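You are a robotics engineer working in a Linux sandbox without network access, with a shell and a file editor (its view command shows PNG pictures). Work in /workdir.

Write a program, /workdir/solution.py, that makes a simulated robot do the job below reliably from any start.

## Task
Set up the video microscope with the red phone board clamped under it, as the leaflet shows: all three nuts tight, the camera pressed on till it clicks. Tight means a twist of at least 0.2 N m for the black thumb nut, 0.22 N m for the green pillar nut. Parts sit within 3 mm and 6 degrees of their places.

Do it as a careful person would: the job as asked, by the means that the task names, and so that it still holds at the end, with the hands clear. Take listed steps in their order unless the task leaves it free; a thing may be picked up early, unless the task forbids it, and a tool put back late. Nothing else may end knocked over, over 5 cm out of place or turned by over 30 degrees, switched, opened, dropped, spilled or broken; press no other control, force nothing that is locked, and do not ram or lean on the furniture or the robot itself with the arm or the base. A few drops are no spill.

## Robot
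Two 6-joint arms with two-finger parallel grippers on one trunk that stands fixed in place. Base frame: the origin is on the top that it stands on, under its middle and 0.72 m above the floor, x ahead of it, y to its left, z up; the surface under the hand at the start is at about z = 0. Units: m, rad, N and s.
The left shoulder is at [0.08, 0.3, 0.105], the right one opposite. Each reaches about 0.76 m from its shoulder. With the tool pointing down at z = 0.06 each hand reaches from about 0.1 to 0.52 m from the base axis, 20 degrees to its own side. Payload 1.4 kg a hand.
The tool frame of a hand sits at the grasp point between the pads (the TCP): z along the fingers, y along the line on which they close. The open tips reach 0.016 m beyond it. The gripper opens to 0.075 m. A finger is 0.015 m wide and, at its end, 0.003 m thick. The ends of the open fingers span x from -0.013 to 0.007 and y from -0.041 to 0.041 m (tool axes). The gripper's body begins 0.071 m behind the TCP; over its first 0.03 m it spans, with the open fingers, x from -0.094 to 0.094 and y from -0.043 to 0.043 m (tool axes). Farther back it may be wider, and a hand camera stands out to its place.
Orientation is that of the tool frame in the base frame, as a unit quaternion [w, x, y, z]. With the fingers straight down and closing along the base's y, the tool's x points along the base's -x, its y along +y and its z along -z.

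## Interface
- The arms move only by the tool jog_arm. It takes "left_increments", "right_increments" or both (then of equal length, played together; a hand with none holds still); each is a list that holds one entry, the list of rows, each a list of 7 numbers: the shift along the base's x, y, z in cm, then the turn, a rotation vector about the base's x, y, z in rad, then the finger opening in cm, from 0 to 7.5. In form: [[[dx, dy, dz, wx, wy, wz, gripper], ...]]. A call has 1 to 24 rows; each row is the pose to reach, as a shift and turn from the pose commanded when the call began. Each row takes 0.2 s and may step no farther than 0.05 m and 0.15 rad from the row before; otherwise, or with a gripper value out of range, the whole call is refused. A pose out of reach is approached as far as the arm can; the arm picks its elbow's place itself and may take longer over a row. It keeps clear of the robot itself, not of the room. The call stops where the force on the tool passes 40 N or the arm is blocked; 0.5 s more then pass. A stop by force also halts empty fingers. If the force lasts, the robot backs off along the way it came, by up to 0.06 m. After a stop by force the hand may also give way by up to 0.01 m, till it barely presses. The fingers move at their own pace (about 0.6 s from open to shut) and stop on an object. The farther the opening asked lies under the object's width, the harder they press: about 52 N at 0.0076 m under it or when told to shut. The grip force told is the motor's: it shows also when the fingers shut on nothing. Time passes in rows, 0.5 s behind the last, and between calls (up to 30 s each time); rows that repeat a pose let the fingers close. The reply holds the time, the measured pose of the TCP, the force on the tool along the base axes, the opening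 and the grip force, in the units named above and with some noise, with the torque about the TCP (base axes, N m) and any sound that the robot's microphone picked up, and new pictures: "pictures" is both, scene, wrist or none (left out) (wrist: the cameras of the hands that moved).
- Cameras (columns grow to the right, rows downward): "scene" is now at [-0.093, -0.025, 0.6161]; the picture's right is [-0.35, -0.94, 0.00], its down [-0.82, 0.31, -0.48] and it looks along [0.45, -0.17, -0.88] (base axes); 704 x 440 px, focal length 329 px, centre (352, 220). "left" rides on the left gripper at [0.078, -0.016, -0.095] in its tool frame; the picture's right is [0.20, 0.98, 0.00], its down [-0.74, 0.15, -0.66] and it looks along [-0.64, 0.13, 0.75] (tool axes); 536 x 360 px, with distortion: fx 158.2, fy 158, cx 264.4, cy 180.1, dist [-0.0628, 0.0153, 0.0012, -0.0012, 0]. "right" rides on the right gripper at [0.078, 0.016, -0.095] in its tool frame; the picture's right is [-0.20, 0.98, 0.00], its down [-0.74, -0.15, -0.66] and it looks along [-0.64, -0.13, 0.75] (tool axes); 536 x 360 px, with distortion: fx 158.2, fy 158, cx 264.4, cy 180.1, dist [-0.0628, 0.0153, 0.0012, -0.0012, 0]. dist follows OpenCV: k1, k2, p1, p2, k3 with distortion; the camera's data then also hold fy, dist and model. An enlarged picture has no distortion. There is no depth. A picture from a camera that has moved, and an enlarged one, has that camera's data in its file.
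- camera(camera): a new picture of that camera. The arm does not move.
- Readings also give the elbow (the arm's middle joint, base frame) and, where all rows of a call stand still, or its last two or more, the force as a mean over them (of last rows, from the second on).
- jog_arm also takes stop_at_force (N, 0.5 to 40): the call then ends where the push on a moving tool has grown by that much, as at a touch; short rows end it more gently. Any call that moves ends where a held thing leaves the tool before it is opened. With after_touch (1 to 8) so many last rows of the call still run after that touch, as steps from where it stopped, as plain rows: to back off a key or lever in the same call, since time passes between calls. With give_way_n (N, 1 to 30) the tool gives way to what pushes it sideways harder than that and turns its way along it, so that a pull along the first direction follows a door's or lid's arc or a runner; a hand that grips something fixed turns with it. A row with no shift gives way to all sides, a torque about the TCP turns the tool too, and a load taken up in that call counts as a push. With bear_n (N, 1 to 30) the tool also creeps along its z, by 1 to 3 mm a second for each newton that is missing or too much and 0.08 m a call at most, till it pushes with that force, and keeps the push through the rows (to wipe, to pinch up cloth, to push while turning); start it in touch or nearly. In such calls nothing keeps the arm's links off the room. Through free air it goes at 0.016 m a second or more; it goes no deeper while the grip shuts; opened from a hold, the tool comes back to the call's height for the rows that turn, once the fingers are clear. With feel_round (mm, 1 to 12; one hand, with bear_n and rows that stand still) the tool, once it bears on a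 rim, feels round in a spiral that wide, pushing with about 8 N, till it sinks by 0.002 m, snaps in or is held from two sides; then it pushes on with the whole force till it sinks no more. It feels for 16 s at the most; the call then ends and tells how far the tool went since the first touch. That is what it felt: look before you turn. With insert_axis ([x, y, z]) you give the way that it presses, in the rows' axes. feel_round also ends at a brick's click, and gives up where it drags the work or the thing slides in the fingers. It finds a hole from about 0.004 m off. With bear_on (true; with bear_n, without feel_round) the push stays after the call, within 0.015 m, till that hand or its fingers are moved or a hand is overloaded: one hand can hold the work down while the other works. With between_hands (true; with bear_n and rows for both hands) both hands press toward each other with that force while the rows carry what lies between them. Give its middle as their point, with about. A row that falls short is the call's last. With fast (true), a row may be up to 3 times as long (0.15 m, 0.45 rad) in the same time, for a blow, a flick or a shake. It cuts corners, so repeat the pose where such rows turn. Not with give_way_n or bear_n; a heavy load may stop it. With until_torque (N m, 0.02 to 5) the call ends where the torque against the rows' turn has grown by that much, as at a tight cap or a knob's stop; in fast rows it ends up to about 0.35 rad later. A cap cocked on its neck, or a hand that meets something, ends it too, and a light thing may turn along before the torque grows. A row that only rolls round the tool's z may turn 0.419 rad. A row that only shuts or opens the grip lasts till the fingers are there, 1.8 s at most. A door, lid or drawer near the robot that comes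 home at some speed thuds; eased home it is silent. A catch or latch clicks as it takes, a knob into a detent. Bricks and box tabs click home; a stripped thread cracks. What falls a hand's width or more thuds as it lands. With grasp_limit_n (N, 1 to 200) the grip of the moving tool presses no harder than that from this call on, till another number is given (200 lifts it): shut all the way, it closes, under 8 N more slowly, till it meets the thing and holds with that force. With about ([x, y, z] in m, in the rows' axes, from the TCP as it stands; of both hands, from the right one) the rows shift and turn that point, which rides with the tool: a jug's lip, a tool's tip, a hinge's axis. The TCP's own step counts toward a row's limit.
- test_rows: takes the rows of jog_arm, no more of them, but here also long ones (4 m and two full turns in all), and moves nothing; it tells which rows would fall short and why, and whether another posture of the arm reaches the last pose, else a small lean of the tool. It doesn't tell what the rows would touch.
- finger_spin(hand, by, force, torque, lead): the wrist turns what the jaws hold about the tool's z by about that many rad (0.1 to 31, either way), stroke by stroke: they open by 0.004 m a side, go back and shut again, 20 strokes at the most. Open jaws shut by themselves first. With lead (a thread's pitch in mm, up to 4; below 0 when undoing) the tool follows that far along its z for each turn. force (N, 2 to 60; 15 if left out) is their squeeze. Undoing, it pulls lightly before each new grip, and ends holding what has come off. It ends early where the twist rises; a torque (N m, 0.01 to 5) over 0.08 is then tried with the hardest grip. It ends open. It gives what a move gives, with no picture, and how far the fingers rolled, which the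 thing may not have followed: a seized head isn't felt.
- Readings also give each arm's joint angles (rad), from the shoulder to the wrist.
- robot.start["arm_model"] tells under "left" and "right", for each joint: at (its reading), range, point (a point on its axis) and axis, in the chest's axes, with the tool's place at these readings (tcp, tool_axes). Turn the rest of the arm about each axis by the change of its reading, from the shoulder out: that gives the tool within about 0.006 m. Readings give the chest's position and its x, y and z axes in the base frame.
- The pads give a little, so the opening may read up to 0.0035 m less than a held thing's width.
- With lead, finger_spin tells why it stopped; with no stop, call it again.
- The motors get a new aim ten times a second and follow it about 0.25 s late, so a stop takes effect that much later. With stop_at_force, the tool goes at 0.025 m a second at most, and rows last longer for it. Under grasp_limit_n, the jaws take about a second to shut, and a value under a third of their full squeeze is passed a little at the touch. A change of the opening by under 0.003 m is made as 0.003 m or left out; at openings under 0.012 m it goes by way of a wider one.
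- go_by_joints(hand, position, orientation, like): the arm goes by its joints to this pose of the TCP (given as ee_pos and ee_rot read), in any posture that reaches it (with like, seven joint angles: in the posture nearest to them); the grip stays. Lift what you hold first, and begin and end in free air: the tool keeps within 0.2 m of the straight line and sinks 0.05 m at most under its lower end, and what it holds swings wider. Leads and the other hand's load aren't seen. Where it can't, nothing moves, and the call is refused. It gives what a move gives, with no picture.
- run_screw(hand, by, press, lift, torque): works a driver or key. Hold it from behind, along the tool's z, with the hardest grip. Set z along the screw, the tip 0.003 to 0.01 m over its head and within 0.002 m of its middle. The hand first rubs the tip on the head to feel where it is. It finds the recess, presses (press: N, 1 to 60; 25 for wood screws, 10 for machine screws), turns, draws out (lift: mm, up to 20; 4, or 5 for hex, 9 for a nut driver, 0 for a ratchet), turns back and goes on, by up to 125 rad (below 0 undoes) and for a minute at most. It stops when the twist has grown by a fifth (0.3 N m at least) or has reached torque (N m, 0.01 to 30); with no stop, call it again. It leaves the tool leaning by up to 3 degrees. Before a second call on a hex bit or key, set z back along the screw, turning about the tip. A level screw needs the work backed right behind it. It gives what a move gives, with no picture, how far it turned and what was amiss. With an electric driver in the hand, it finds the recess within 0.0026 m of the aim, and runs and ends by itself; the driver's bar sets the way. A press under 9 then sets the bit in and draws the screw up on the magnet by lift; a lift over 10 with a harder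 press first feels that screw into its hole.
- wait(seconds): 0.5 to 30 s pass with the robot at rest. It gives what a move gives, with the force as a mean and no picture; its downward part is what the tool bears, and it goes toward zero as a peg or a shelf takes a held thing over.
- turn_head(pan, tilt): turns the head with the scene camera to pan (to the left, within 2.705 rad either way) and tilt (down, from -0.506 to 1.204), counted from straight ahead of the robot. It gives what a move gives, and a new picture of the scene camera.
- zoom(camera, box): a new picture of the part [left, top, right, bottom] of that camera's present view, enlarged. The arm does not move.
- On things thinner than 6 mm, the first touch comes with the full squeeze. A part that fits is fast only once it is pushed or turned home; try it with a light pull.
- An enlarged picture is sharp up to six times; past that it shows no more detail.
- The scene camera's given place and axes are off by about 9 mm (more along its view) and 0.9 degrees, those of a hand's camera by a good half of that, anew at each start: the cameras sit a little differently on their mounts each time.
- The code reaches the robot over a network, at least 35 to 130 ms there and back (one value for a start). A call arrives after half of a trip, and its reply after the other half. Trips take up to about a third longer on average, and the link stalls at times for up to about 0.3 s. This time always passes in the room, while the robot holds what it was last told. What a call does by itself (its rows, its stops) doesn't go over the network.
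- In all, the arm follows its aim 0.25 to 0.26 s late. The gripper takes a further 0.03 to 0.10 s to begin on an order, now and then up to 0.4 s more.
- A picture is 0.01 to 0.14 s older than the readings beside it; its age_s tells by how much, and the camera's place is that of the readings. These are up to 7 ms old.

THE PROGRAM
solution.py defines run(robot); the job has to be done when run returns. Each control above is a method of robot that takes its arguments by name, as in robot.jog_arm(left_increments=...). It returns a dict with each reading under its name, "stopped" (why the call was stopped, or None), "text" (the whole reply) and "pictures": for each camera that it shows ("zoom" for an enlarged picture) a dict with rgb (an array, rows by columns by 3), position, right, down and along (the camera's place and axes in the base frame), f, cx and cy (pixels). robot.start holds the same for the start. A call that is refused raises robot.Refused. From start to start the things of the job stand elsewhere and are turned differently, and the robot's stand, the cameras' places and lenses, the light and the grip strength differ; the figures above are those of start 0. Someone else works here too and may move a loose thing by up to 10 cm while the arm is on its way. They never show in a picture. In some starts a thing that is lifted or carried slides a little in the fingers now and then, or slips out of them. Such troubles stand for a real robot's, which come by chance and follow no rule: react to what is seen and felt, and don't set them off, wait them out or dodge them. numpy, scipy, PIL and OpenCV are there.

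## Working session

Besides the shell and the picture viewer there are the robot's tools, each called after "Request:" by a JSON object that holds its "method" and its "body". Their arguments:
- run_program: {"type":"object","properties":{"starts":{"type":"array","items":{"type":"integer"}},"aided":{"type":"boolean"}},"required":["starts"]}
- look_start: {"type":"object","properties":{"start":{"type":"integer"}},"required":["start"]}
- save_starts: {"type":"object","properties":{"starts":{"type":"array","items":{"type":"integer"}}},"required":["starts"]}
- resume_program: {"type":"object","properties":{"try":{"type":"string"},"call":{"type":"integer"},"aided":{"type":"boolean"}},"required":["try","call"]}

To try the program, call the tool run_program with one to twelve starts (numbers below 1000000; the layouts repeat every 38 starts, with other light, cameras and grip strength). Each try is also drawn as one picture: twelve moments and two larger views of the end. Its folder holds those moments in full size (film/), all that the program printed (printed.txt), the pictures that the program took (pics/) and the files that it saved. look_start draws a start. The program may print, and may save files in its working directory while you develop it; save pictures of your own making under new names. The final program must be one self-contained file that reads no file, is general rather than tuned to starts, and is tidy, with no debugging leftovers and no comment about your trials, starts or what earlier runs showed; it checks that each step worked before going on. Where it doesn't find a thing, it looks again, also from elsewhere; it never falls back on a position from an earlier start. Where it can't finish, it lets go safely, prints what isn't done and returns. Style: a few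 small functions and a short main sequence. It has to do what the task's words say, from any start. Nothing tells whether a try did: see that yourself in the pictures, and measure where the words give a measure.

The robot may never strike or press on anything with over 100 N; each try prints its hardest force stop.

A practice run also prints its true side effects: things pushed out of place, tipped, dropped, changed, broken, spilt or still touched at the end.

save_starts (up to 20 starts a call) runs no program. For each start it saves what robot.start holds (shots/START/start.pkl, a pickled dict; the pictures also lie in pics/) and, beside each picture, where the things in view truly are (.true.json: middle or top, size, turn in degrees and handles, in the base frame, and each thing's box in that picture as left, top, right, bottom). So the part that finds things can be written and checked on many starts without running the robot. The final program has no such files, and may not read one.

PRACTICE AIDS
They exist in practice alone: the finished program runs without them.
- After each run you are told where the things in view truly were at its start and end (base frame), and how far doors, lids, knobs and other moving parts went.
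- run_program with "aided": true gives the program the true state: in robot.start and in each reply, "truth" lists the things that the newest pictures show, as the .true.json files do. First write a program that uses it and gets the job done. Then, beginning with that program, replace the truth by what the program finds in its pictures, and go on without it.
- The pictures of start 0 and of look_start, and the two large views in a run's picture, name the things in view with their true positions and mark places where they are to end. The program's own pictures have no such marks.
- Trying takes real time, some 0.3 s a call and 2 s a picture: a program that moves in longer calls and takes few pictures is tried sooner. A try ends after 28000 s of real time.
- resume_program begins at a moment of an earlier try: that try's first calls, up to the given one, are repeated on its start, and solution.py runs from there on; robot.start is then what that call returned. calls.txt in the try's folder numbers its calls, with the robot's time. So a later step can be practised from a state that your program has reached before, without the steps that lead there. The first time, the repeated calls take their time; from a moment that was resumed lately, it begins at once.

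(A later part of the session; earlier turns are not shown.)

```bash
cd /workdir; grep -v "find merit" runs/055_start44/dbg.txt | cut -c1-200 | tail -32; ls runs/055_start44 | head -40 | tr '\n' ' '; python3 dev/sum.py 055 | cut -c1-1100 | grep -v "^  [a-z]*@[0-9]* [lr][0-9]t[-0-9ds]* \(rock \)\?\(fell[0-9]* \)\?ok *$"
```

```text
[0 0s] WALL 23:28:05
[26 16s] see#1 s stand: ok sc 0.91 n 733 moved (-0.7 -4.4 -1.5 | 0.0 -0.0 -0.0) sd (8.3 8.2 1.9 | 0.3 0.3 0.3) px/mm 1.7
[26 16s] see#2 s teal cradle: ok sc 0.98 n 136 moved (0.2 0.2 0.1 | 0.1 -0.0 -0.0) sd (0.7 0.3 0.9 | 0.2 0.2 0.3) px/mm 1.3
[26 16s] see#3 s red phone board: ok sc 0.81 n 236 moved (-0.0 0.1 1.5 | 0.1 -0.1 0.2) sd (0.7 0.3 0.8 | 0.2 0.2 0.3) px/mm 1.5
[26 16s] see#4 s orange spacer: ok sc 0.96 n 81 moved (0.4 0.3 -0.3 | -0.1 0.0 0.1) sd (0.7 0.4 0.7 | 0.2 0.2 0.5) px/mm 1.6
[26 16s] see#5 s ring lamp: ok sc 1.00 n 436 moved (0.0 0.1 -0.2 | -0.0 -0.0 -0.0) sd (0.5 0.4 0.6 | 0.2 0.2 0.3) px/mm 1.4
[26 16s] see#6 s monitor: ok sc 0.90 n 348 moved (0.3 -0.0 -0.2 | -0.0 -0.3 0.0) sd (0.7 0.2 0.6 | 0.2 0.2 0.3) px/mm 1.4
[26 16s] see#7 s washer: ok sc 0.95 n 75 moved (0.1 -0.0 -0.2 | -0.1 -0.0 -1.7) sd (0.5 0.2 0.6 | 0.2 0.2 3.9) px/mm 1.4
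[26 16s] see#8 s left thumb nut: ok sc 0.95 n 65 moved (0.1 0.1 -0.1 | -0.1 0.0 3.4) sd (0.4 0.3 0.6 | 0.2 0.2 4.9) px/mm 1.7
[26 16s] MISSING ['left gold clamp', 'right gold clamp', 'right thumb nut', 'long spacer', 'focus arm', 'monitor bracket', 'green nut', 'zoom lens', 'blue camera']
[27 16s] see#9 s stand: ok sc 0.93 n 735 moved (0.2 -0.0 -0.3 | 0.1 -0.1 0.0) sd (0.4 0.2 0.5 | 0.2 0.2 0.2) px/mm 1.6
[28 16s] see#10 l fingers: ok sc 0.91 n 345 moved (0.7 1.1 1.6 | -0.4 0.2 -0.5) sd (4.5 4.6 4.5 | 0.4 0.4 0.4) px/mm 2.6
[28 16s] FAILED Traceback (most recent call last):
  File "solution.py", line 2809, in run
    prepare(bench); L('STAND',stand.T[:2,3].round(),round(math.degrees(yaw_of(stand.T))))
    ~~~~~~~^^^^^^^
  File "solution.py", line 2468, in prepare
    calibrate(bench)
    ~~~~~~~~~^^^^^^^
  File "solution.py", line 1961, in calibrate
    bench.travel(arm, visited[-1])
    ~~~~~~~~~~~~^^^^^^^^^^^^^^^^^^
  File "solution.py", line 1322, in travel
    self.swing(arm, q)
    ~~~~~~~~~~^^^^^^^^
  File "solution.py", line 1331, in swing
    return arm.swing(*Route(self, arm, q).find())
                      ~~~~~~~~~~~~~~~~~~~~~~~~^^
  File "solution.py", line 1413, in find
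    raise Trouble('there is no clear way for the arm')
<run_path>.Trouble: there is no clear way for the arm

calls.txt dbg.txt film film.png obs.pkl pics printed.txt s0001.jpg s0002.jpg s0003.jpg s0004.jpg s0005.jpg s0006.jpg s0007.jpg s0008.jpg s0009.jpg s0010.jpg solution.py views.pkl 055_start42 STAND [ 275. -136.] 0 
  cradl@54 l0t20 ok taps3  |board r0t10  |clamp r0t30  |clamp l0t30  |thumb l0t30 
  thumb@319 l0t40 !348 the right thumb nut slipped out of the fingers in [deliver, screw_down, send, send, send] BAD (-4.0 -0.8 -2.9) 
  thumb@361 r0t30 !367 the right thumb nut is not where it was in [fetch, make_sure] BAD (0.0 -0.0 0.0) SEARCH right thumb nut FOUND right thumb nut [ 180. -201.   19.] up -0.96 views 1 
  thumb@392 r0t0 ok taps2 
  long@503 l0t62 !508 the long spacer is not where it was in [fetch, make_sure] SEARCH long spacer FOUND long spacer [166. -22.  -0.] up 1.00 views 1 
  orang@602 r0t58 far#440r(0.1 1.0 -0.5 ) ok  |focus r0t40 
  brack@696 r0t0 STOP  |brack l0t58  |washe r0t30 
  green@804 r0t30 ok (1.2 -0.8 -1.5)  |lens r0t45 
  camer@947 r0t30 !950 there is no clear way for the arm in [fetch, travel, swing, find] 
  camer@950 l0t58 !985 stopped in row 3 (left hand): the arm was blocked; the commanded pose is now the measured one in [deliver, press_on, send, send, s BAD (-0.1 0.0 1.2)  |camer l0t40 
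  monit@1012 r3t40 STOP 
  monit@1036 l4t58 ok (0.1 0.4 -1.7) DONE cpu 410 00:17:09 2132s
055_start44 MISSING ['left gold clamp', 'right gold clamp', 'right thumb nut', 'lo FAILED <run_path>.Trouble: there is no clear way for the arm
055_start45 MISSING ['monitor bracket'] SEARCH monitor bracket FOUND monitor bracket [ 107. -432.    0.] up 1.00 views 2 STAND [ 275. -187.] 0  |cradl r0t0  |board r0t0  |clamp l1t30  |clamp r0t0  |thumb r0t0  |thumb l0t40 
  lamp@489 r0t58 !498 the ring lamp is not where it was in [fetch, make_sure] SEARCH ring lamp FOUND ring lamp [ 475. -182.   -0.] up 1.00 views 2 
  brack@642 r0t0 STOP  |brack l0t58  |washe r0t-30 
  green@748 r0t30 far#509r(0.1 -0.7 0.6 ) ok  |lens r0t45 
  camer@888 r0t20 ok taps2 
  monit@940 l1t70 rock !976 the monitor does not go down in [deliver, slide, slide] ok (1.4 -0.6 -2.1) DONE cpu 432 00:15:47 1968s
055_start48 STAND [281. -86.] 0 
  cradl@56 l0t10 BAD taps4 (-0.2 1.1 0.4) ok taps4  |board r0t10  |clamp l0t20  |clamp l0t20  |thumb r0t0  |thumb r0t30 
  lamp@538 r0t58 !546 the ring lamp is not where it was in [fetch, make_sure] SEARCH ring lamp FOUND ring lamp [ 399. -471.   -0.] up 1.00 views 2  |lamp r4t30 
  orang@601 r0t30d36 fell36 ok  |focus r0t20  |brack r1t-10  |washe r0t40  |green r0t50  |lens r0t20  |camer r0t40 
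  monit@956 r2t56 STOP 
  monit@979 r4t40 ok (0.3 0.0 -1.6) DONE cpu 324 00:13:19 1932s
055_start49 MISSING ['right thumb nut'] SEARCH right thumb nut FOUND right thumb nut [579. 282.  -0.] up 1.00 views 8 STAND [277.  15.] 0  |cradl l0t-10  |board l0t0  |clamp l0t20 
  clamp@258 l0t10 ok taps3  |thumb l0t30 
  thumb@386 l0t20 ok taps2 
  lamp@550 l1t30 STOP far#372s(-0.4 1.8 -1.8 )  |lamp r4t30 
  focus@673 r0t30 rock ok taps17 
  brack@799 r0t0 STOP  |brack l1t40  |washe r0t-30  |green r0t40  |lens l0t45  |camer l0t20 
  monit@1110 l3t40 far#754l(-0.1 -0.8 -4.3 ) ok (-0.1 0.0 -2.1) DONE cpu 360 00:18:13 2211s
055_start51 MISSING ['washer'] SEARCH washer FOUND washer [ 445. -102.   -0.] up 1.00 views 1 STAND [280. -82.] 1  |cradl l0t20 
  board@106 l0t10 BAD (0.1 -0.8 0.9) ok 
  clamp@160 l0t10 ok taps2  |clamp l0t20  |thumb l0t30 
  thumb@346 l0t20 ok taps2 
  long@440 r0t62 rock ok  |lamp r2t-10 
  orang@552 r0t30d36 fell35 ok  |focus r0t40  |brack r0t30  |washe r0t20 
  green@731 l0t56 ok taps2  |lens r0t20  |camer r0t20 
  monit@924 l0t62 far#630r(8.6 2.0 -4.9 ) ok (1.3 -0.4 -1.6) DONE cpu 333 00:12:42 1905s
055_start52 STAND [280. -84.] 0  |cradl r0t0  |board l0t10 
  clamp@142 l0t10 ok taps4 
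  clamp@197 l0t0 STOP  |clamp l0t20  |thumb r0t0  |thumb l0t40 
  orang@538 l0t56 far#359l(-0.8 0.9 0.7 ) ok 
  focus@588 r0t20 !593 the focus arm is not where it was in [fetch, make_sure] SEARCH focus arm FOUND focus arm [142. -75.  -0.] up 1.00 views 2  |focus r0t40 
  green@645 r0t10 STOP  |brack r0t30  |washe r0t-20  |green r0t30  |lens r0t40  |camer r0t40 
  monit@935 l0t62 ok DONE cpu 335 00:12:26 1856s
055_start53 MISSING ['right thumb nut'] SEARCH right thumb nut FOUND right thumb nut [511. 178.   0.] up 1.00 views 9 STAND [276.   9.] -1  |cradl l0t0  |board l0t0 
  clamp@189 r0t10 !196 the left gold clamp is not where it was in [fetch, make_sure] SEARCH left gold clamp FOUND left gold clamp [171. -57.  -0.] up 1.00 views 1  |clamp r0t10 
  clamp@236 l0t30s-14 STOP  |clamp l0t10 
  thumb@297 l0t30 ok taps2 
  thumb@386 l0t10 ok taps2 
  long@482 l0t20 STOP 
  orang@610 l0t45d12 rock fell11 ok  |focus r0t40  |brack r1t40  |washe l0t40 
  green@791 r0t30 ok (0.7 -0.3 -1.4)  |lens r0t40  |camer r0t20 
  monit@1000 r0t50 ok DONE cpu 350 00:14:10 1991s
055_start54 STAND [279. 117.] 0  |cradl l0t0  |board l0t0  |clamp l0t0 
  clamp@182 l1t0 STOP  |clamp l0t0  |thumb l0t30  |thumb l0t0 
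  long@419 l0t-30d24 rock !474 the long spacer does not go down in [deliver, slide, slide] ok 
  orang@529 l0t30s14 STOP 
  orang@552 l0t30d36 fell35 ok  |focus l1t50  |brack r1t40  |washe r0t45 
  green@718 l0t30 ok (0.6 -0.0 -1.5)  |lens l0t45  |camer l0t20 
  monit@917 l3t40 ok (-0.1 -0.4 -2.3) DONE cpu 301 00:11:31 1810s
055_start55 STAND [279. -82.] 0  |cradl r0t10  |board l0t10  |clamp r0t10  |clamp r0t-10  |thumb r0t0 
  thumb@335 l0t30 far#281s(5.0 -0.1 -6.0 ) ok 
  long@430 l0t40d72 far#323s(-1.6 0.3 -4.4 ) fell72 ok 
  orang@528 l0t40d24 fell24 ok  |focus r3t30  |brack r0t-10  |washe l0t40  |green r0t30  |lens r0t45  |camer r0t20 
  monit@899 r0t56 STOP 
  monit@920 r4t40 ok (0.5 -0.1 -1.7) DONE cpu 312 00:11:05 1820s
055_start56 STAND [278. -87.] -1  |cradl r0t0  |board r0t10  |clamp l0t20  |clamp l0t20  |thumb l0t30  |thumb l0t30 
  long@398 l0t40d72 fell70 ok  |lamp r0t58 
  orang@502 r0t30d36 fell34 ok  |focus r0t40  |brack r1t-10  |washe l0t40  |green l0t50  |lens r0t40 
  camer@823 r0t20 heard838:thud !839 the blue camera slipped out of the fingers in [deliver, carry, travel, swing, swing, send, send] SEARCH blue camera FOUND blue camera [ 336. -298.   -0.] up 1.00 views 1  |camer r0t40 
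  monit@896 l1t70 ok (-0.3 0.2 -2.3) DONE cpu 272 00:09:48 1768s
```

```bash
cd /workdir && ls runs | tail -30 && wc -l dev/src/*
```

```text
053_start112
053_start58
053_start59
053_start60
053_start62
053_start66
053_start67
053_start68
053_start74
054_start150
054_start38
054_start39
054_start40
054_start41
054_start43
054_start46
054_start47
054_start50
054_start96
055_start42
055_start44
055_start45
055_start48
055_start49
055_start51
055_start52
055_start53
055_start54
055_start55
055_start56
   111 dev/src/00_base.py
   128 dev/src/10_solid.py
   120 dev/src/15_models.py
   187 dev/src/20_vision.py
   143 dev/src/25_search.py
    63 dev/src/30_kin.py
    87 dev/src/40_belief.py
   285 dev/src/50_arm.py
   291 dev/src/60_bench.py
   437 dev/src/70_plan.py
   191 dev/src/80_survey.py
   415 dev/src/85_skills.py
   128 dev/src/90_main.py
  2586 total
```

```bash
cd /workdir && ls runs/055_start44 runs/055_start44/pics && cat runs/055_start44/printed.txt | head -60
```

```text
runs/055_start44:
calls.txt
dbg.txt
film
film.png
obs.pkl
pics
printed.txt
s0001.jpg
s0002.jpg
s0003.jpg
s0004.jpg
s0005.jpg
s0006.jpg
s0007.jpg
s0008.jpg
s0009.jpg
s0010.jpg
solution.py
views.pkl

runs/055_start44/pics:
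000_left.json
000_left.png
000_right.json
000_right.png
000_scene.json
000_scene.png
007_scene.json
007_scene.png
008_zoom.json
008_zoom.png
009_zoom.json
009_zoom.png
010_zoom.json
010_zoom.png
011_zoom.json
011_zoom.png
012_zoom.json
012_zoom.png
013_zoom.json
013_zoom.png
014_zoom.json
014_zoom.png
015_zoom.json
015_zoom.png
016_zoom.json
016_zoom.png
017_scene.json
017_scene.png
018_scene.json
018_scene.png
019_zoom.json
019_zoom.png
020_zoom.json
020_zoom.png
021_zoom.json
021_zoom.png
022_zoom.json
022_zoom.png
023_zoom.json
023_zoom.png
024_zoom.json
024_zoom.png
025_zoom.json
025_zoom.png
026_zoom.json
026_zoom.png
027_zoom.json
027_zoom.png
028_scene.json
028_scene.png
029_zoom.json
029_zoom.png
031_zoom.json
031_zoom.png
  File "solution.py", line 1413, in find
    raise Trouble('there is no clear way for the arm')
<run_path>.Trouble: there is no clear way for the arm
```

```bash
cd /workdir && cat dev/src/00_base.py dev/src/25_search.py dev/src/80_survey.py
```

```text
"""Sets up the video microscope as its leaflet shows.

Every part has a small solid model. Its place is found by fitting that model's edges to enlarged pictures, both
where it lies and in the fingers, and it is then steered onto its seat relative to the stand seen in the same view.
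Lengths are in mm, angles in rad; poses are 4 x 4 matrices in the base frame.
"""
import math
from contextlib import contextmanager, suppress
from dataclasses import dataclass, replace
from functools import lru_cache
from itertools import islice, product

import cv2
import numpy as np
from scipy import ndimage
from scipy.sparse.csgraph import dijkstra
from scipy.spatial.distance import cdist
from scipy.spatial.transform import Rotation

PI = math.pi
UP = np.array([0.0, 0.0, 1.0])


class Trouble(Exception):
    """A step did not work out."""


class Hopeless(Exception):
    """The job cannot go on."""


# ---------------------------------------------------------------- poses

def rx(a):
    c, s = math.cos(a), math.sin(a)
    return np.array([[1, 0, 0], [0, c, -s], [0, s, c]])


def ry(a):
    c, s = math.cos(a), math.sin(a)
    return np.array([[c, 0, s], [0, 1, 0], [-s, 0, c]])


def rz(a):
    c, s = math.cos(a), math.sin(a)
    return np.array([[c, -s, 0], [s, c, 0], [0, 0, 1]])


def rot(vector):
    return cv2.Rodrigues(np.array(vector, float))[0]


def rotvec(R):
    return Rotation.from_matrix(R).as_rotvec()


def pose(p=(0, 0, 0), R=None):
    T = np.eye(4)
    T[:3, 3] = p
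    if R is not None:
        T[:3, :3] = R
    return T


def inv(T):
    return pose(-T[:3, :3].T @ T[:3, 3], T[:3, :3].T)


def apply(T, points):
    return np.asarray(points) @ T[:3, :3].T + T[:3, 3]


def moved(T, d):
    """T shifted by d[:3] and turned about its own origin by d[3:], both in the axes that T is given in."""
    return pose(T[:3, 3] + d[:3], rot(d[3:]) @ T[:3, :3])


def gap(A, B):
    """The move that takes A to B."""
    return np.r_[B[:3, 3] - A[:3, 3], rotvec(B[:3, :3] @ A[:3, :3].T)]


def lifted(T, height):
    return pose(T[:3, 3] + UP * height, T[:3, :3])


def backed(T, distance):
    return T @ pose((0, 0, -distance))


def yaw_of(T):
    return math.atan2(T[1, 0] - T[0, 1], T[0, 0] + T[1, 1])


def levelled(T, like):
    """The pose like, shifted and turned on the level to where T is."""
    return pose((*T[:2, 3], like[2, 3]), rz(yaw_of(T @ inv(like))) @ like[:3, :3])


def norm(v):
    return float(np.linalg.norm(v))


def unit(v):
    return v / np.maximum(np.linalg.norm(v, axis=-1, keepdims=True), 1e-9)


def dots(a, b):
    return np.einsum('...i,...i->...', a, b)


# ---------------------------------------------------------------- finding things by colour and outline

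def tones(rgb):
    """Colours as two ratios and a brightness, all logarithmic."""
    red, green, blue = np.moveaxis(np.log(np.asarray(rgb, np.float32) + 15), -1, 0)
    return np.stack([red - green, blue - green, np.maximum(np.maximum(red, green), blue)], -1)


def likeness(seen, expected):
    """How well tones agree, from 0 to 1; shade and shine change a colour's depth more than its hue."""
    d, depth = seen - expected, np.hypot(expected[..., 0], expected[..., 1])
    width = 0.085 + 0.07 * (expected[..., 2] < 4.35)
    deeper = dots(d[..., :2], unit(expected[..., :2])) ** 2
    hue = (dots(d[..., :2], d[..., :2]) - deeper) / (width + 0.17 * depth) ** 2
    return np.exp(-0.5 * (hue + deeper / (width + 0.36 * depth) ** 2 + (d[..., 2] / 0.5) ** 2))


def is_mat(seen):
    d = seen - tones(TABLE_COLOUR)
    return (np.hypot(d[..., 0], d[..., 1]) < 0.075) & (d[..., 2] > -0.9) & (d[..., 2] < 0.4)


TABLE_GRID = np.array([(x, y, 0.0) for x in range(-60, 760, 20) for y in range(-900, 700, 20)])


class Survey:
    """A wide view of the table, and which of its pixels show the bare mat, the robot, or a thing already found."""

    def __init__(self, camera, view, robot_bodies):
        self.camera, self.view, self.bodies = camera, view, robot_bodies
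        colours = self.lookup(view.rgb, view.project(TABLE_GRID[view.inside(view.project(TABLE_GRID))]))
        mat = TABLE_COLOUR
        for width in (0.09, 0.06, 0.04):
            alike = colours[np.hypot(*(tones(colours) - tones(mat))[:, :2].T) < width]
            mat = np.median(alike, axis=0) if len(alike) else mat
        self.rgb = cv2.transform(cv2.GaussianBlur(view.rgb, (0, 0), 1.0), np.diag(TABLE_COLOUR / mat))
        self.mat = np.concatenate([is_mat(tones(rows)) for rows in np.array_split(self.rgb, 12)])
        self.robot, self.covered = np.zeros_like(self.mat), np.zeros_like(self.mat)
        for shape, T in robot_bodies:
            for solid in shape.solids:
                self.robot |= self.outline(solid, T, 3)
        _, labels, stats, _ = cv2.connectedComponentsWithStats(np.uint8(self.robot & ~self.mat))
        self.robot &= (stats[:, cv2.CC_STAT_AREA] > 0.02 * labels.size)[labels]          # a small patch beside a link is no part of it
        self.explained = self.robot & ~self.mat

    def outline(self, solid, T, margin):
        mask, corners = np.zeros(self.mat.shape, np.uint8), apply(T, solid.corners)
        corners = corners[(corners - self.view.T[:3, 3]) @ self.view.T[:3, 2] > 15]
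        if len(corners):
            hull = cv2.convexHull(np.clip(self.view.project(corners), -20000, 20000).astype(np.int32))
            cv2.fillConvexPoly(mask, hull, 1)
            cv2.polylines(mask, [hull], True, 1, int(2 * margin * self.view.scale(corners.mean(0))) + 1)
        return mask > 0

    def explain(self, shape, T):
        for solid in shape.solids:
            mask = self.outline(solid, T, 4)
            self.covered |= mask
            self.explained[mask] |= likeness(tones(self.rgb[mask]), tones(0.85 * solid.colour)) > 0.1

    def lookup(self, image, pixels):
        at = np.clip(np.round(pixels).astype(int), 0, self.view.size - 1)
        return image[at[..., 1], at[..., 0]]

    def blots(self, shape, height):
        """Places at that height of the patches that show neither the mat nor anything known, and how well their sizes suit the shape."""
        odd = cv2.morphologyEx(np.uint8(~(self.mat | self.covered | self.robot)), cv2.MORPH_OPEN, np.ones((5, 5)))
        _, _, stats, centres = cv2.connectedComponentsWithStats(odd)
        places = self.view.on_level(centres[1:], height)
        areas = stats[1:, cv2.CC_STAT_AREA] / np.array([self.view.scale(place) for place in places]) ** 2
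        return places, np.exp(-np.log(areas / shape.radius ** 2 / 1.5) ** 2)

    def candidates(self, shape, lie, turns, most):
        """Places where the shape's colours fill the space over its footprint and the mat lies round it, the likeliest first."""
        middle, floor, cells = apply(lie, shape.middle), apply(lie, shape.corners)[:, 2].min(), int(1.3 * shape.radius / 3) + 4
        patch = np.stack(np.meshgrid(*[3.0 * np.arange(-cells, cells + 1)] * 2, [-3000]), -1).reshape(-1, 3)
        depth = cast([(shape, lie)], middle + 3000 * UP, unit(patch))[0].reshape(2 * cells + 1, -1)
        footprint = np.isfinite(depth)
        height = np.median(middle[2] - floor + 3000 - depth[footprint])
        grid = np.stack(np.meshgrid(np.arange(-80, 800, 3.0), np.arange(-950, 750, 3.0), floor), -1)[:, :, 0]
        colours = {tuple(solid.colour) for solid in shape.solids if solid.radius > 0.3 * shape.radius} - {BRIGHT}
        like, mat, sighted = np.ones(grid.shape[:2], np.float32), np.zeros(grid.shape[:2], np.float32), False
        for share in (0.2, 0.5, 0.85) if height > 12 else (0.7,):
            pixels = self.view.project(grid + UP * share * height)
            seen, bare = tones(self.lookup(self.rgb, pixels)), self.lookup(self.mat, pixels)
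            known = ~self.lookup(self.explained, pixels) & self.view.inside(pixels)
            alike = np.max([likeness(seen, tones(0.85 * np.array(colour))) for colour in colours], 0)
            like = np.where(known, np.minimum(like, ndimage.grey_closing(2 * alike * ~bare, 3)), like)
            mat, sighted = np.maximum(mat, np.where(known, bare, 0.4)), sighted | known
        away = 3 * ndimage.distance_transform_edt(~footprint) - 0.2 * height
        strength = np.zeros(like.shape)
        for turn in turns:
            inner, rim = (ndimage.rotate(mask / mask.sum(), -math.degrees(turn), reshape=False, order=1) for mask in (footprint, (away > 2) & (away < 11)))
            filled, unseen = cv2.filter2D(like * sighted, -1, inner), cv2.filter2D(np.float32(~sighted), -1, inner)
            filled += np.minimum(0.4 * unseen, filled) - 0.7 * cv2.filter2D(like * sighted, -1, rim)
            strength = np.maximum(strength, filled * np.minimum(1.6 * cv2.filter2D(mat, -1, rim), 1))
        peaks = (strength == ndimage.maximum_filter(strength, int(shape.radius / 3) + 3)) & (strength > max(0.05, 0.3 * strength.max()))
        return grid[peaks][np.argsort(-strength[peaks])[:most]]

    def agreement(self, shape, T, shifts):
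        """How much the picture looks like the shape at T, for each of these level shifts."""
        view, middle = self.view, apply(T, shape.middle)
        corners, rim = view.project(apply(T, shape.corners)), 5 * view.scale(middle)
        lo, hi = corners.min(0) - rim, corners.max(0) + rim
        step = math.sqrt(np.prod(hi - lo) / 400)
        pixels = np.stack(np.meshgrid(np.arange(lo[0], hi[0], step), np.arange(lo[1], hi[1], step)), -1)
        _, colour, owner = cast([(shape, T)], view.T[:3, 3], view.rays(pixels.reshape(-1, 2)))
        inside = (owner == 0).reshape(pixels.shape[:2])
        distance, nearest = ndimage.distance_transform_edt(~inside, return_indices=True)
        used = distance <= max(rim / step, 1)
        expected, inside = tones(colour).reshape(*inside.shape, 3)[nearest[0], nearest[1]][used], inside[used]
        at = pixels[used] + (view.project(middle + shifts) - view.project(middle))[:, None]
        like = likeness(tones(self.lookup(self.rgb, at)), expected) * ~self.lookup(self.mat, at)
        like = np.where(self.lookup(self.explained, at) | ~view.inside(at, 0), 0.25, like)
        return like @ np.where(inside, 1 / max(inside.sum(), 1), -0.7 / max((~inside).sum(), 1))

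    def find(self, thing, lie, others):
        """The best fit of a thing that lies so, turned any way, with its merit. What has fallen may lie aslant or on top of something."""
        shape, symmetry, aslant = thing.shape, thing.symmetry if abs(lie[2, 2]) > 0.7 else 1, 0.012 + 0.09 * thing.dropped
        reach = np.linspace(-1, 1, 9) * max(0.22 * shape.radius, 6)
        shifts = np.array([(x, y, 0) for x in reach for y in reach])
        turns = np.arange(0, 2 * PI / symmetry - 0.01, min(11 / shape.radius, 0.26))
        blots, suits = self.blots(shape, apply(lie, shape.middle)[2])
        guesses = []
        for place in (*self.candidates(shape, lie, turns, 14), *blots[np.argsort(-suits)[:min(3, (suits > 0.4).sum())]]):
            for turn in turns:
                T = pose(R=rz(turn)) @ lie
                T[:2, 3] += (place - apply(T, shape.middle))[:2]
                agreement = self.agreement(shape, T, shifts)
                guesses.append((agreement.max(), pose(shifts[agreement.argmax()]) @ T))
        best, tried = (0.0, None), []
        for _, T in sorted(guesses, key=lambda guess: -guess[0]):
            if len(tried) < 6 and all(norm(gap(T, U) * (1, 1, 1, 0, 0, 30)) > 14 for U in tried):
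                tried.append(T)
                T = pose(shifts[self.agreement(shape, T, shifts).argmax()]) @ T
                doubt = max(2.5, 0.04 * shape.radius)
                cov = spread((doubt, doubt, 2 + 6 * thing.dropped), (aslant, aslant, 0.07 if len(turns) > 1 else 0.001))
                fit = locate(self.view, shape, T, cov, others)
                merit = fit.score * self.agreement(shape, fit.T, np.zeros((1, 3)))[0] * (fit.count > 12)
                best = max(best, (merit, fit), key=lambda found: found[0])
        return best


# ---------------------------------------------------------------- getting to know the bench

SURE, LIKELY, DOUBTFUL = 0.42, 0.33, 0.2          # merits of a sighting


def rise(arm):
    """Takes a hand from where it starts up and back over its own foot."""
    (x, y, _), path, T = arm.T[:3, 3], [], arm.T
    for height, tilt in ((135, 0.05), (175, 0.2), (220, 0.38), (290, 0.65)):
        start, T = T, pose((x, y, height), ry(PI - tilt))
        path += arm.along(T, start=start)
    arm.send(path)
    arm.swing(PARKED)


def mark(thing, surveys):
    for survey in surveys:
        survey.camera.recall(survey.view)
        survey.explain(thing.shape, thing.T)


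def sight(bench, thing, survey):
    """The best fit of the thing in a wide view, with its merit and the way it lies; in doubt, that is upright."""
    survey.camera.recall(survey.view)
    on_knob = thing.lies((0.7, 3.3))[1:] if thing.shape is FOCUS_ARM else []
    finds = [(*survey.find(thing, lie, bench.scene(thing) + survey.bodies), lie, survey) for lie in thing.lies() + on_knob]
    return max(finds, key=lambda find: find[0] * (1.12 if find is finds[0] else 1))


def sunk(bench, thing, T):
    """Whether the thing, at that pose, would be well inside another."""
    shape, level = thing.shape, np.abs(T[2, :3]) < 0.7
    inner = np.concatenate([shape.middle + (shape.points - shape.middle) * np.where(level, share, 1) for share in (0.3, 0.8)])
    return any(other.distance(apply(inv(U) @ T, inner)).min() < -0.5 for other, U in bench.scene(thing))


def repose(bench, thing, T, lie, eye):
    """Where on its line of sight a thing rests that was seen at T, and the doubt about that."""
    way = (eye - T[:3, 3]) / (eye - T[:3, 3])[2]
    level = levelled(pose(way * (lie[2, 3] - T[2, 3])) @ T, lie)
    aslant = norm(gap(level, T)[3:]) > 0.1
    if not (thing.dropped and (aslant or sunk(bench, thing, level))):
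        return level, ON_TABLE
    T = pose(-way * apply(T, thing.shape.corners)[:, 2].min()) @ T if aslant else level
    while sunk(bench, thing, T):
        T = pose(way / 2) @ T
    return T, spread((25, 25, 1.5), (0.05, 0.05, 0.2))


def adopt(bench, thing, fit, lie, survey):
    """Takes the thing to be where the fit says; if it is new, it and its holder are entered in the first surveys."""
    survey.camera.recall(survey.view)
    thing.put(None, *repose(bench, thing, fit.T, lie, survey.view.T[:3, 3]))
    thing.found = bench.learn(survey.camera, thing, fit)
    if not thing.mapped:
        for other in bench.surveys:
            other.camera.recall(other.view)
            if other is not survey and survey in bench.surveys:
                bench.see(other.view, other.camera, thing, least=0.6)
        thing.mapped = True
        mark(thing, bench.surveys)
        if thing.rest:
            holder = bench.add(Thing(bench.belief, 'holder', HOLDER if thing.shape is MONITOR else BLOCK, 2))
            holder.put(thing, lifted(thing.T, -thing.rest), spread(0.5, 0.005))
            holder.attach(None)
            holder.found = True
            mark(holder, bench.surveys)


def survey_table(bench):
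    """Looks for the stand and all parts, the coloured and the large ones first, and maps what else stands about."""
    bench.surveys = [Survey(bench.head, bench.head.mosaic(pan, TABLE_GRID), bench.robot_bodies()) for pan in (0.5, -0.6)]
    for thing in sorted(bench.things, key=lambda t: (t is not bench.stand, np.ptp(t.shape.solids[0].colour) < 60, -t.shape.radius)):
        merit, *find = max((sight(bench, thing, survey) for survey in bench.surveys), key=lambda find: find[0])
        if merit > SURE:
            adopt(bench, thing, *find)
    bench.clutter = Clutter(bench.surveys)


def see_fingers(bench, arm):
    """Learns how the hand's camera sits from a picture of the fingers."""
    jaws = bench.jaws
    jaws.shape = fingers(round(arm.width, 1))
    jaws.put(arm, arm.T, spread(0.1, 0.001))
    return bench.see(arm.camera.zoom(jaws.corners[jaws.shape.corners[:, 2] > -50]), arm.camera, jaws, least=0.35, others=[])


def outlooks(bench, arm, point, cost=norm, beside=(PARKED,)):
    """Joint angles, all in free air, at which the hand's camera has the point before it, sorted by a cost of the way from there to the camera."""
    choices = []
    for q in bench.chance.uniform((-1.7, -0.7, 0.6, -0.2, -0.9, -1.2), (1.7, 1.0, 2.2, 1.4, 0.9, 1.2), (12000, 6)):
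        T = arm.tool(q)
        eye = T @ arm.camera.local
        x, y, z = apply(inv(eye), point)
        if 110 < T[2, 3] < 260 + 0.7 * point[2] and T[2, 2] < -0.4 and abs(x) < 0.7 * z and abs(y) < 0.45 * z and arm.nimble(q):
            choices.append((cost(eye[:3, 3] - point), q))
    choices = (q for _, q in sorted(choices, key=lambda choice: choice[0]) if (arm.balls(q, WIDE_OPEN) @ (0, 0, 1, -1)).min() > 92)
    return list(islice((q for q in choices if bench.clearance(arm, [q], WIDE_OPEN, beside=beside)[0] > 36), 40))


def calibrate(bench):
    """Learns where the hands and cameras truly are, from unlike views of the stand and of the fingers."""
    bench.look(bench.head, [bench.stand])
    for arm in bench.arms:
        see_fingers(bench, arm)
        choices, visited = outlooks(bench, arm, bench.stand.middle), []
        for _ in choices[:4]:
            visited.append(max(choices, key=lambda q: min((norm(q - other) for other in visited), default=0)))
            bench.travel(arm, visited[-1])
            bench.look(arm.camera, [bench.stand])
            see_fingers(bench, arm)
    bench.clutter = Clutter(bench.surveys)


def peer(bench, interest):
    """A hand's view of the patch of table that is of most interest; what it shows is of no more interest after."""
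    near = np.linalg.norm(TABLE_GRID[interest > 0, None] - TABLE_GRID[interest > 0], axis=2) < 70
    rows = np.flatnonzero(interest)[near[np.argmax(near @ interest[interest > 0])]]
    points, options = TABLE_GRID[rows] + 5 * UP, []
    for arm in bench.arms:
        for q in outlooks(bench, arm, points.mean(0)):
            shown = in_sight(arm, q, points, bench.scene() + arm.bodies(q)[:1])
            options.append((shown @ interest[rows] / (300 + norm(arm.tool(q)[:3, 3] - points.mean(0))), arm, q, shown))
    interest[rows] /= 2
    if options:
        _, arm, q, shown = max(options, key=lambda option: option[0])
        interest[rows[shown]] = 0
        bench.travel(arm, q, WIDE_OPEN)
        yield Survey(arm.camera, arm.camera.zoom(points, 50), bench.robot_bodies())


def wide_views(bench, place, interest):
    """Ever more views of the table: round that place, all over, behind the arms, and into the places that stay of interest."""
    head, way = bench.head, place - bench.head.T[:3, 3]
    near = TABLE_GRID[np.linalg.norm((TABLE_GRID - place)[:, :2], axis=1) < 150]
    for arm in bench.arms:
        if len(near) and arm.T[2, 3] < 300:
            yield Survey(arm.camera, arm.camera.zoom(near), bench.robot_bodies())
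        bench.park(arm)
    for pan, points in ((math.atan2(way[1], way[0]), near), (0.7, TABLE_GRID), (-0.8, TABLE_GRID)):
        yield Survey(head, head.mosaic(pan, points), bench.robot_bodies())
    for arm in bench.arms:
        behind = TABLE_GRID[(TABLE_GRID[:, 0] < 250) & (TABLE_GRID[:, 1] * SIDE[arm.hand] > 250)]
        for q in outlooks(bench, arm, np.array([300.0, 0, 0]))[:1]:
            bench.travel(arm, q)
            yield Survey(head, head.mosaic(1.1 * SIDE[arm.hand], behind), bench.robot_bodies())
    for _ in range(10):
        if interest.any():
            yield from peer(bench, interest)


def clues(thing, survey, merit, fit):
    """How much each point of the table is worth a closer look: where the thing may show, or something else of its size does."""
    hints = list(zip(*survey.blots(thing.shape, 5.0)))
    hints += [(apply(fit.T, thing.shape.middle), 4 * merit)] if merit > DOUBTFUL else []
    return np.max([weight * (np.linalg.norm((TABLE_GRID - place)[:, :2], axis=1) < 30) for place, weight in hints + [(0, 0)]], 0)


def search(bench, thing, least=SURE):
    """Searches for a thing that was hidden, moved or dropped. What is hidden or doubtful gets a closer look."""
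    place = thing.middle if thing.mapped else np.mean([other.middle for other in bench.things if other.found] or TABLE_GRID, 0)
    nearness = 1 / (1 + (np.linalg.norm((TABLE_GRID - place)[:, :2], axis=1) / (120 if thing.mapped else 400)) ** 2)
    nearness *= (bench.clutter.distance(TABLE_GRID + 100 * UP) > 15) & (TABLE_GRID[:, 0] > 0)
    vacant = np.min([shape.distance(apply(inv(T), TABLE_GRID + 3 * UP)) for shape, T in bench.scene() + bench.robot_bodies()], 0) > 8
    interest, hinted = nearness * vacant, np.zeros(len(TABLE_GRID))
    for survey in wide_views(bench, place, interest):
        for other in bench.things:
            if other.found and other is not thing:
                mark(other, [survey])
        merit, fit, lie, _ = sight(bench, thing, survey)
        if merit > least:
            adopt(bench, thing, fit, lie, survey)
            bench.clutter = Clutter(bench.surveys)
            return True
        if survey.camera is bench.head:
            pixels = survey.view.project(TABLE_GRID)
            hinted = np.maximum(hinted, 8 * nearness * clues(thing, survey, merit, fit))
            interest[:] = np.maximum(interest * (~survey.view.inside(pixels) | survey.lookup(survey.covered | survey.robot, pixels)), hinted)
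    return False


def find_again(bench, thing):
    """Searches again and again: from the second time as for a thing that has fallen, and at last less strictly."""
    for least in (SURE, SURE, LIKELY):
        if search(bench, thing, least):
            return
        if thing.mapped:
            thing.lose()
    raise Hopeless(f'the {thing.name} is not to be found')
```

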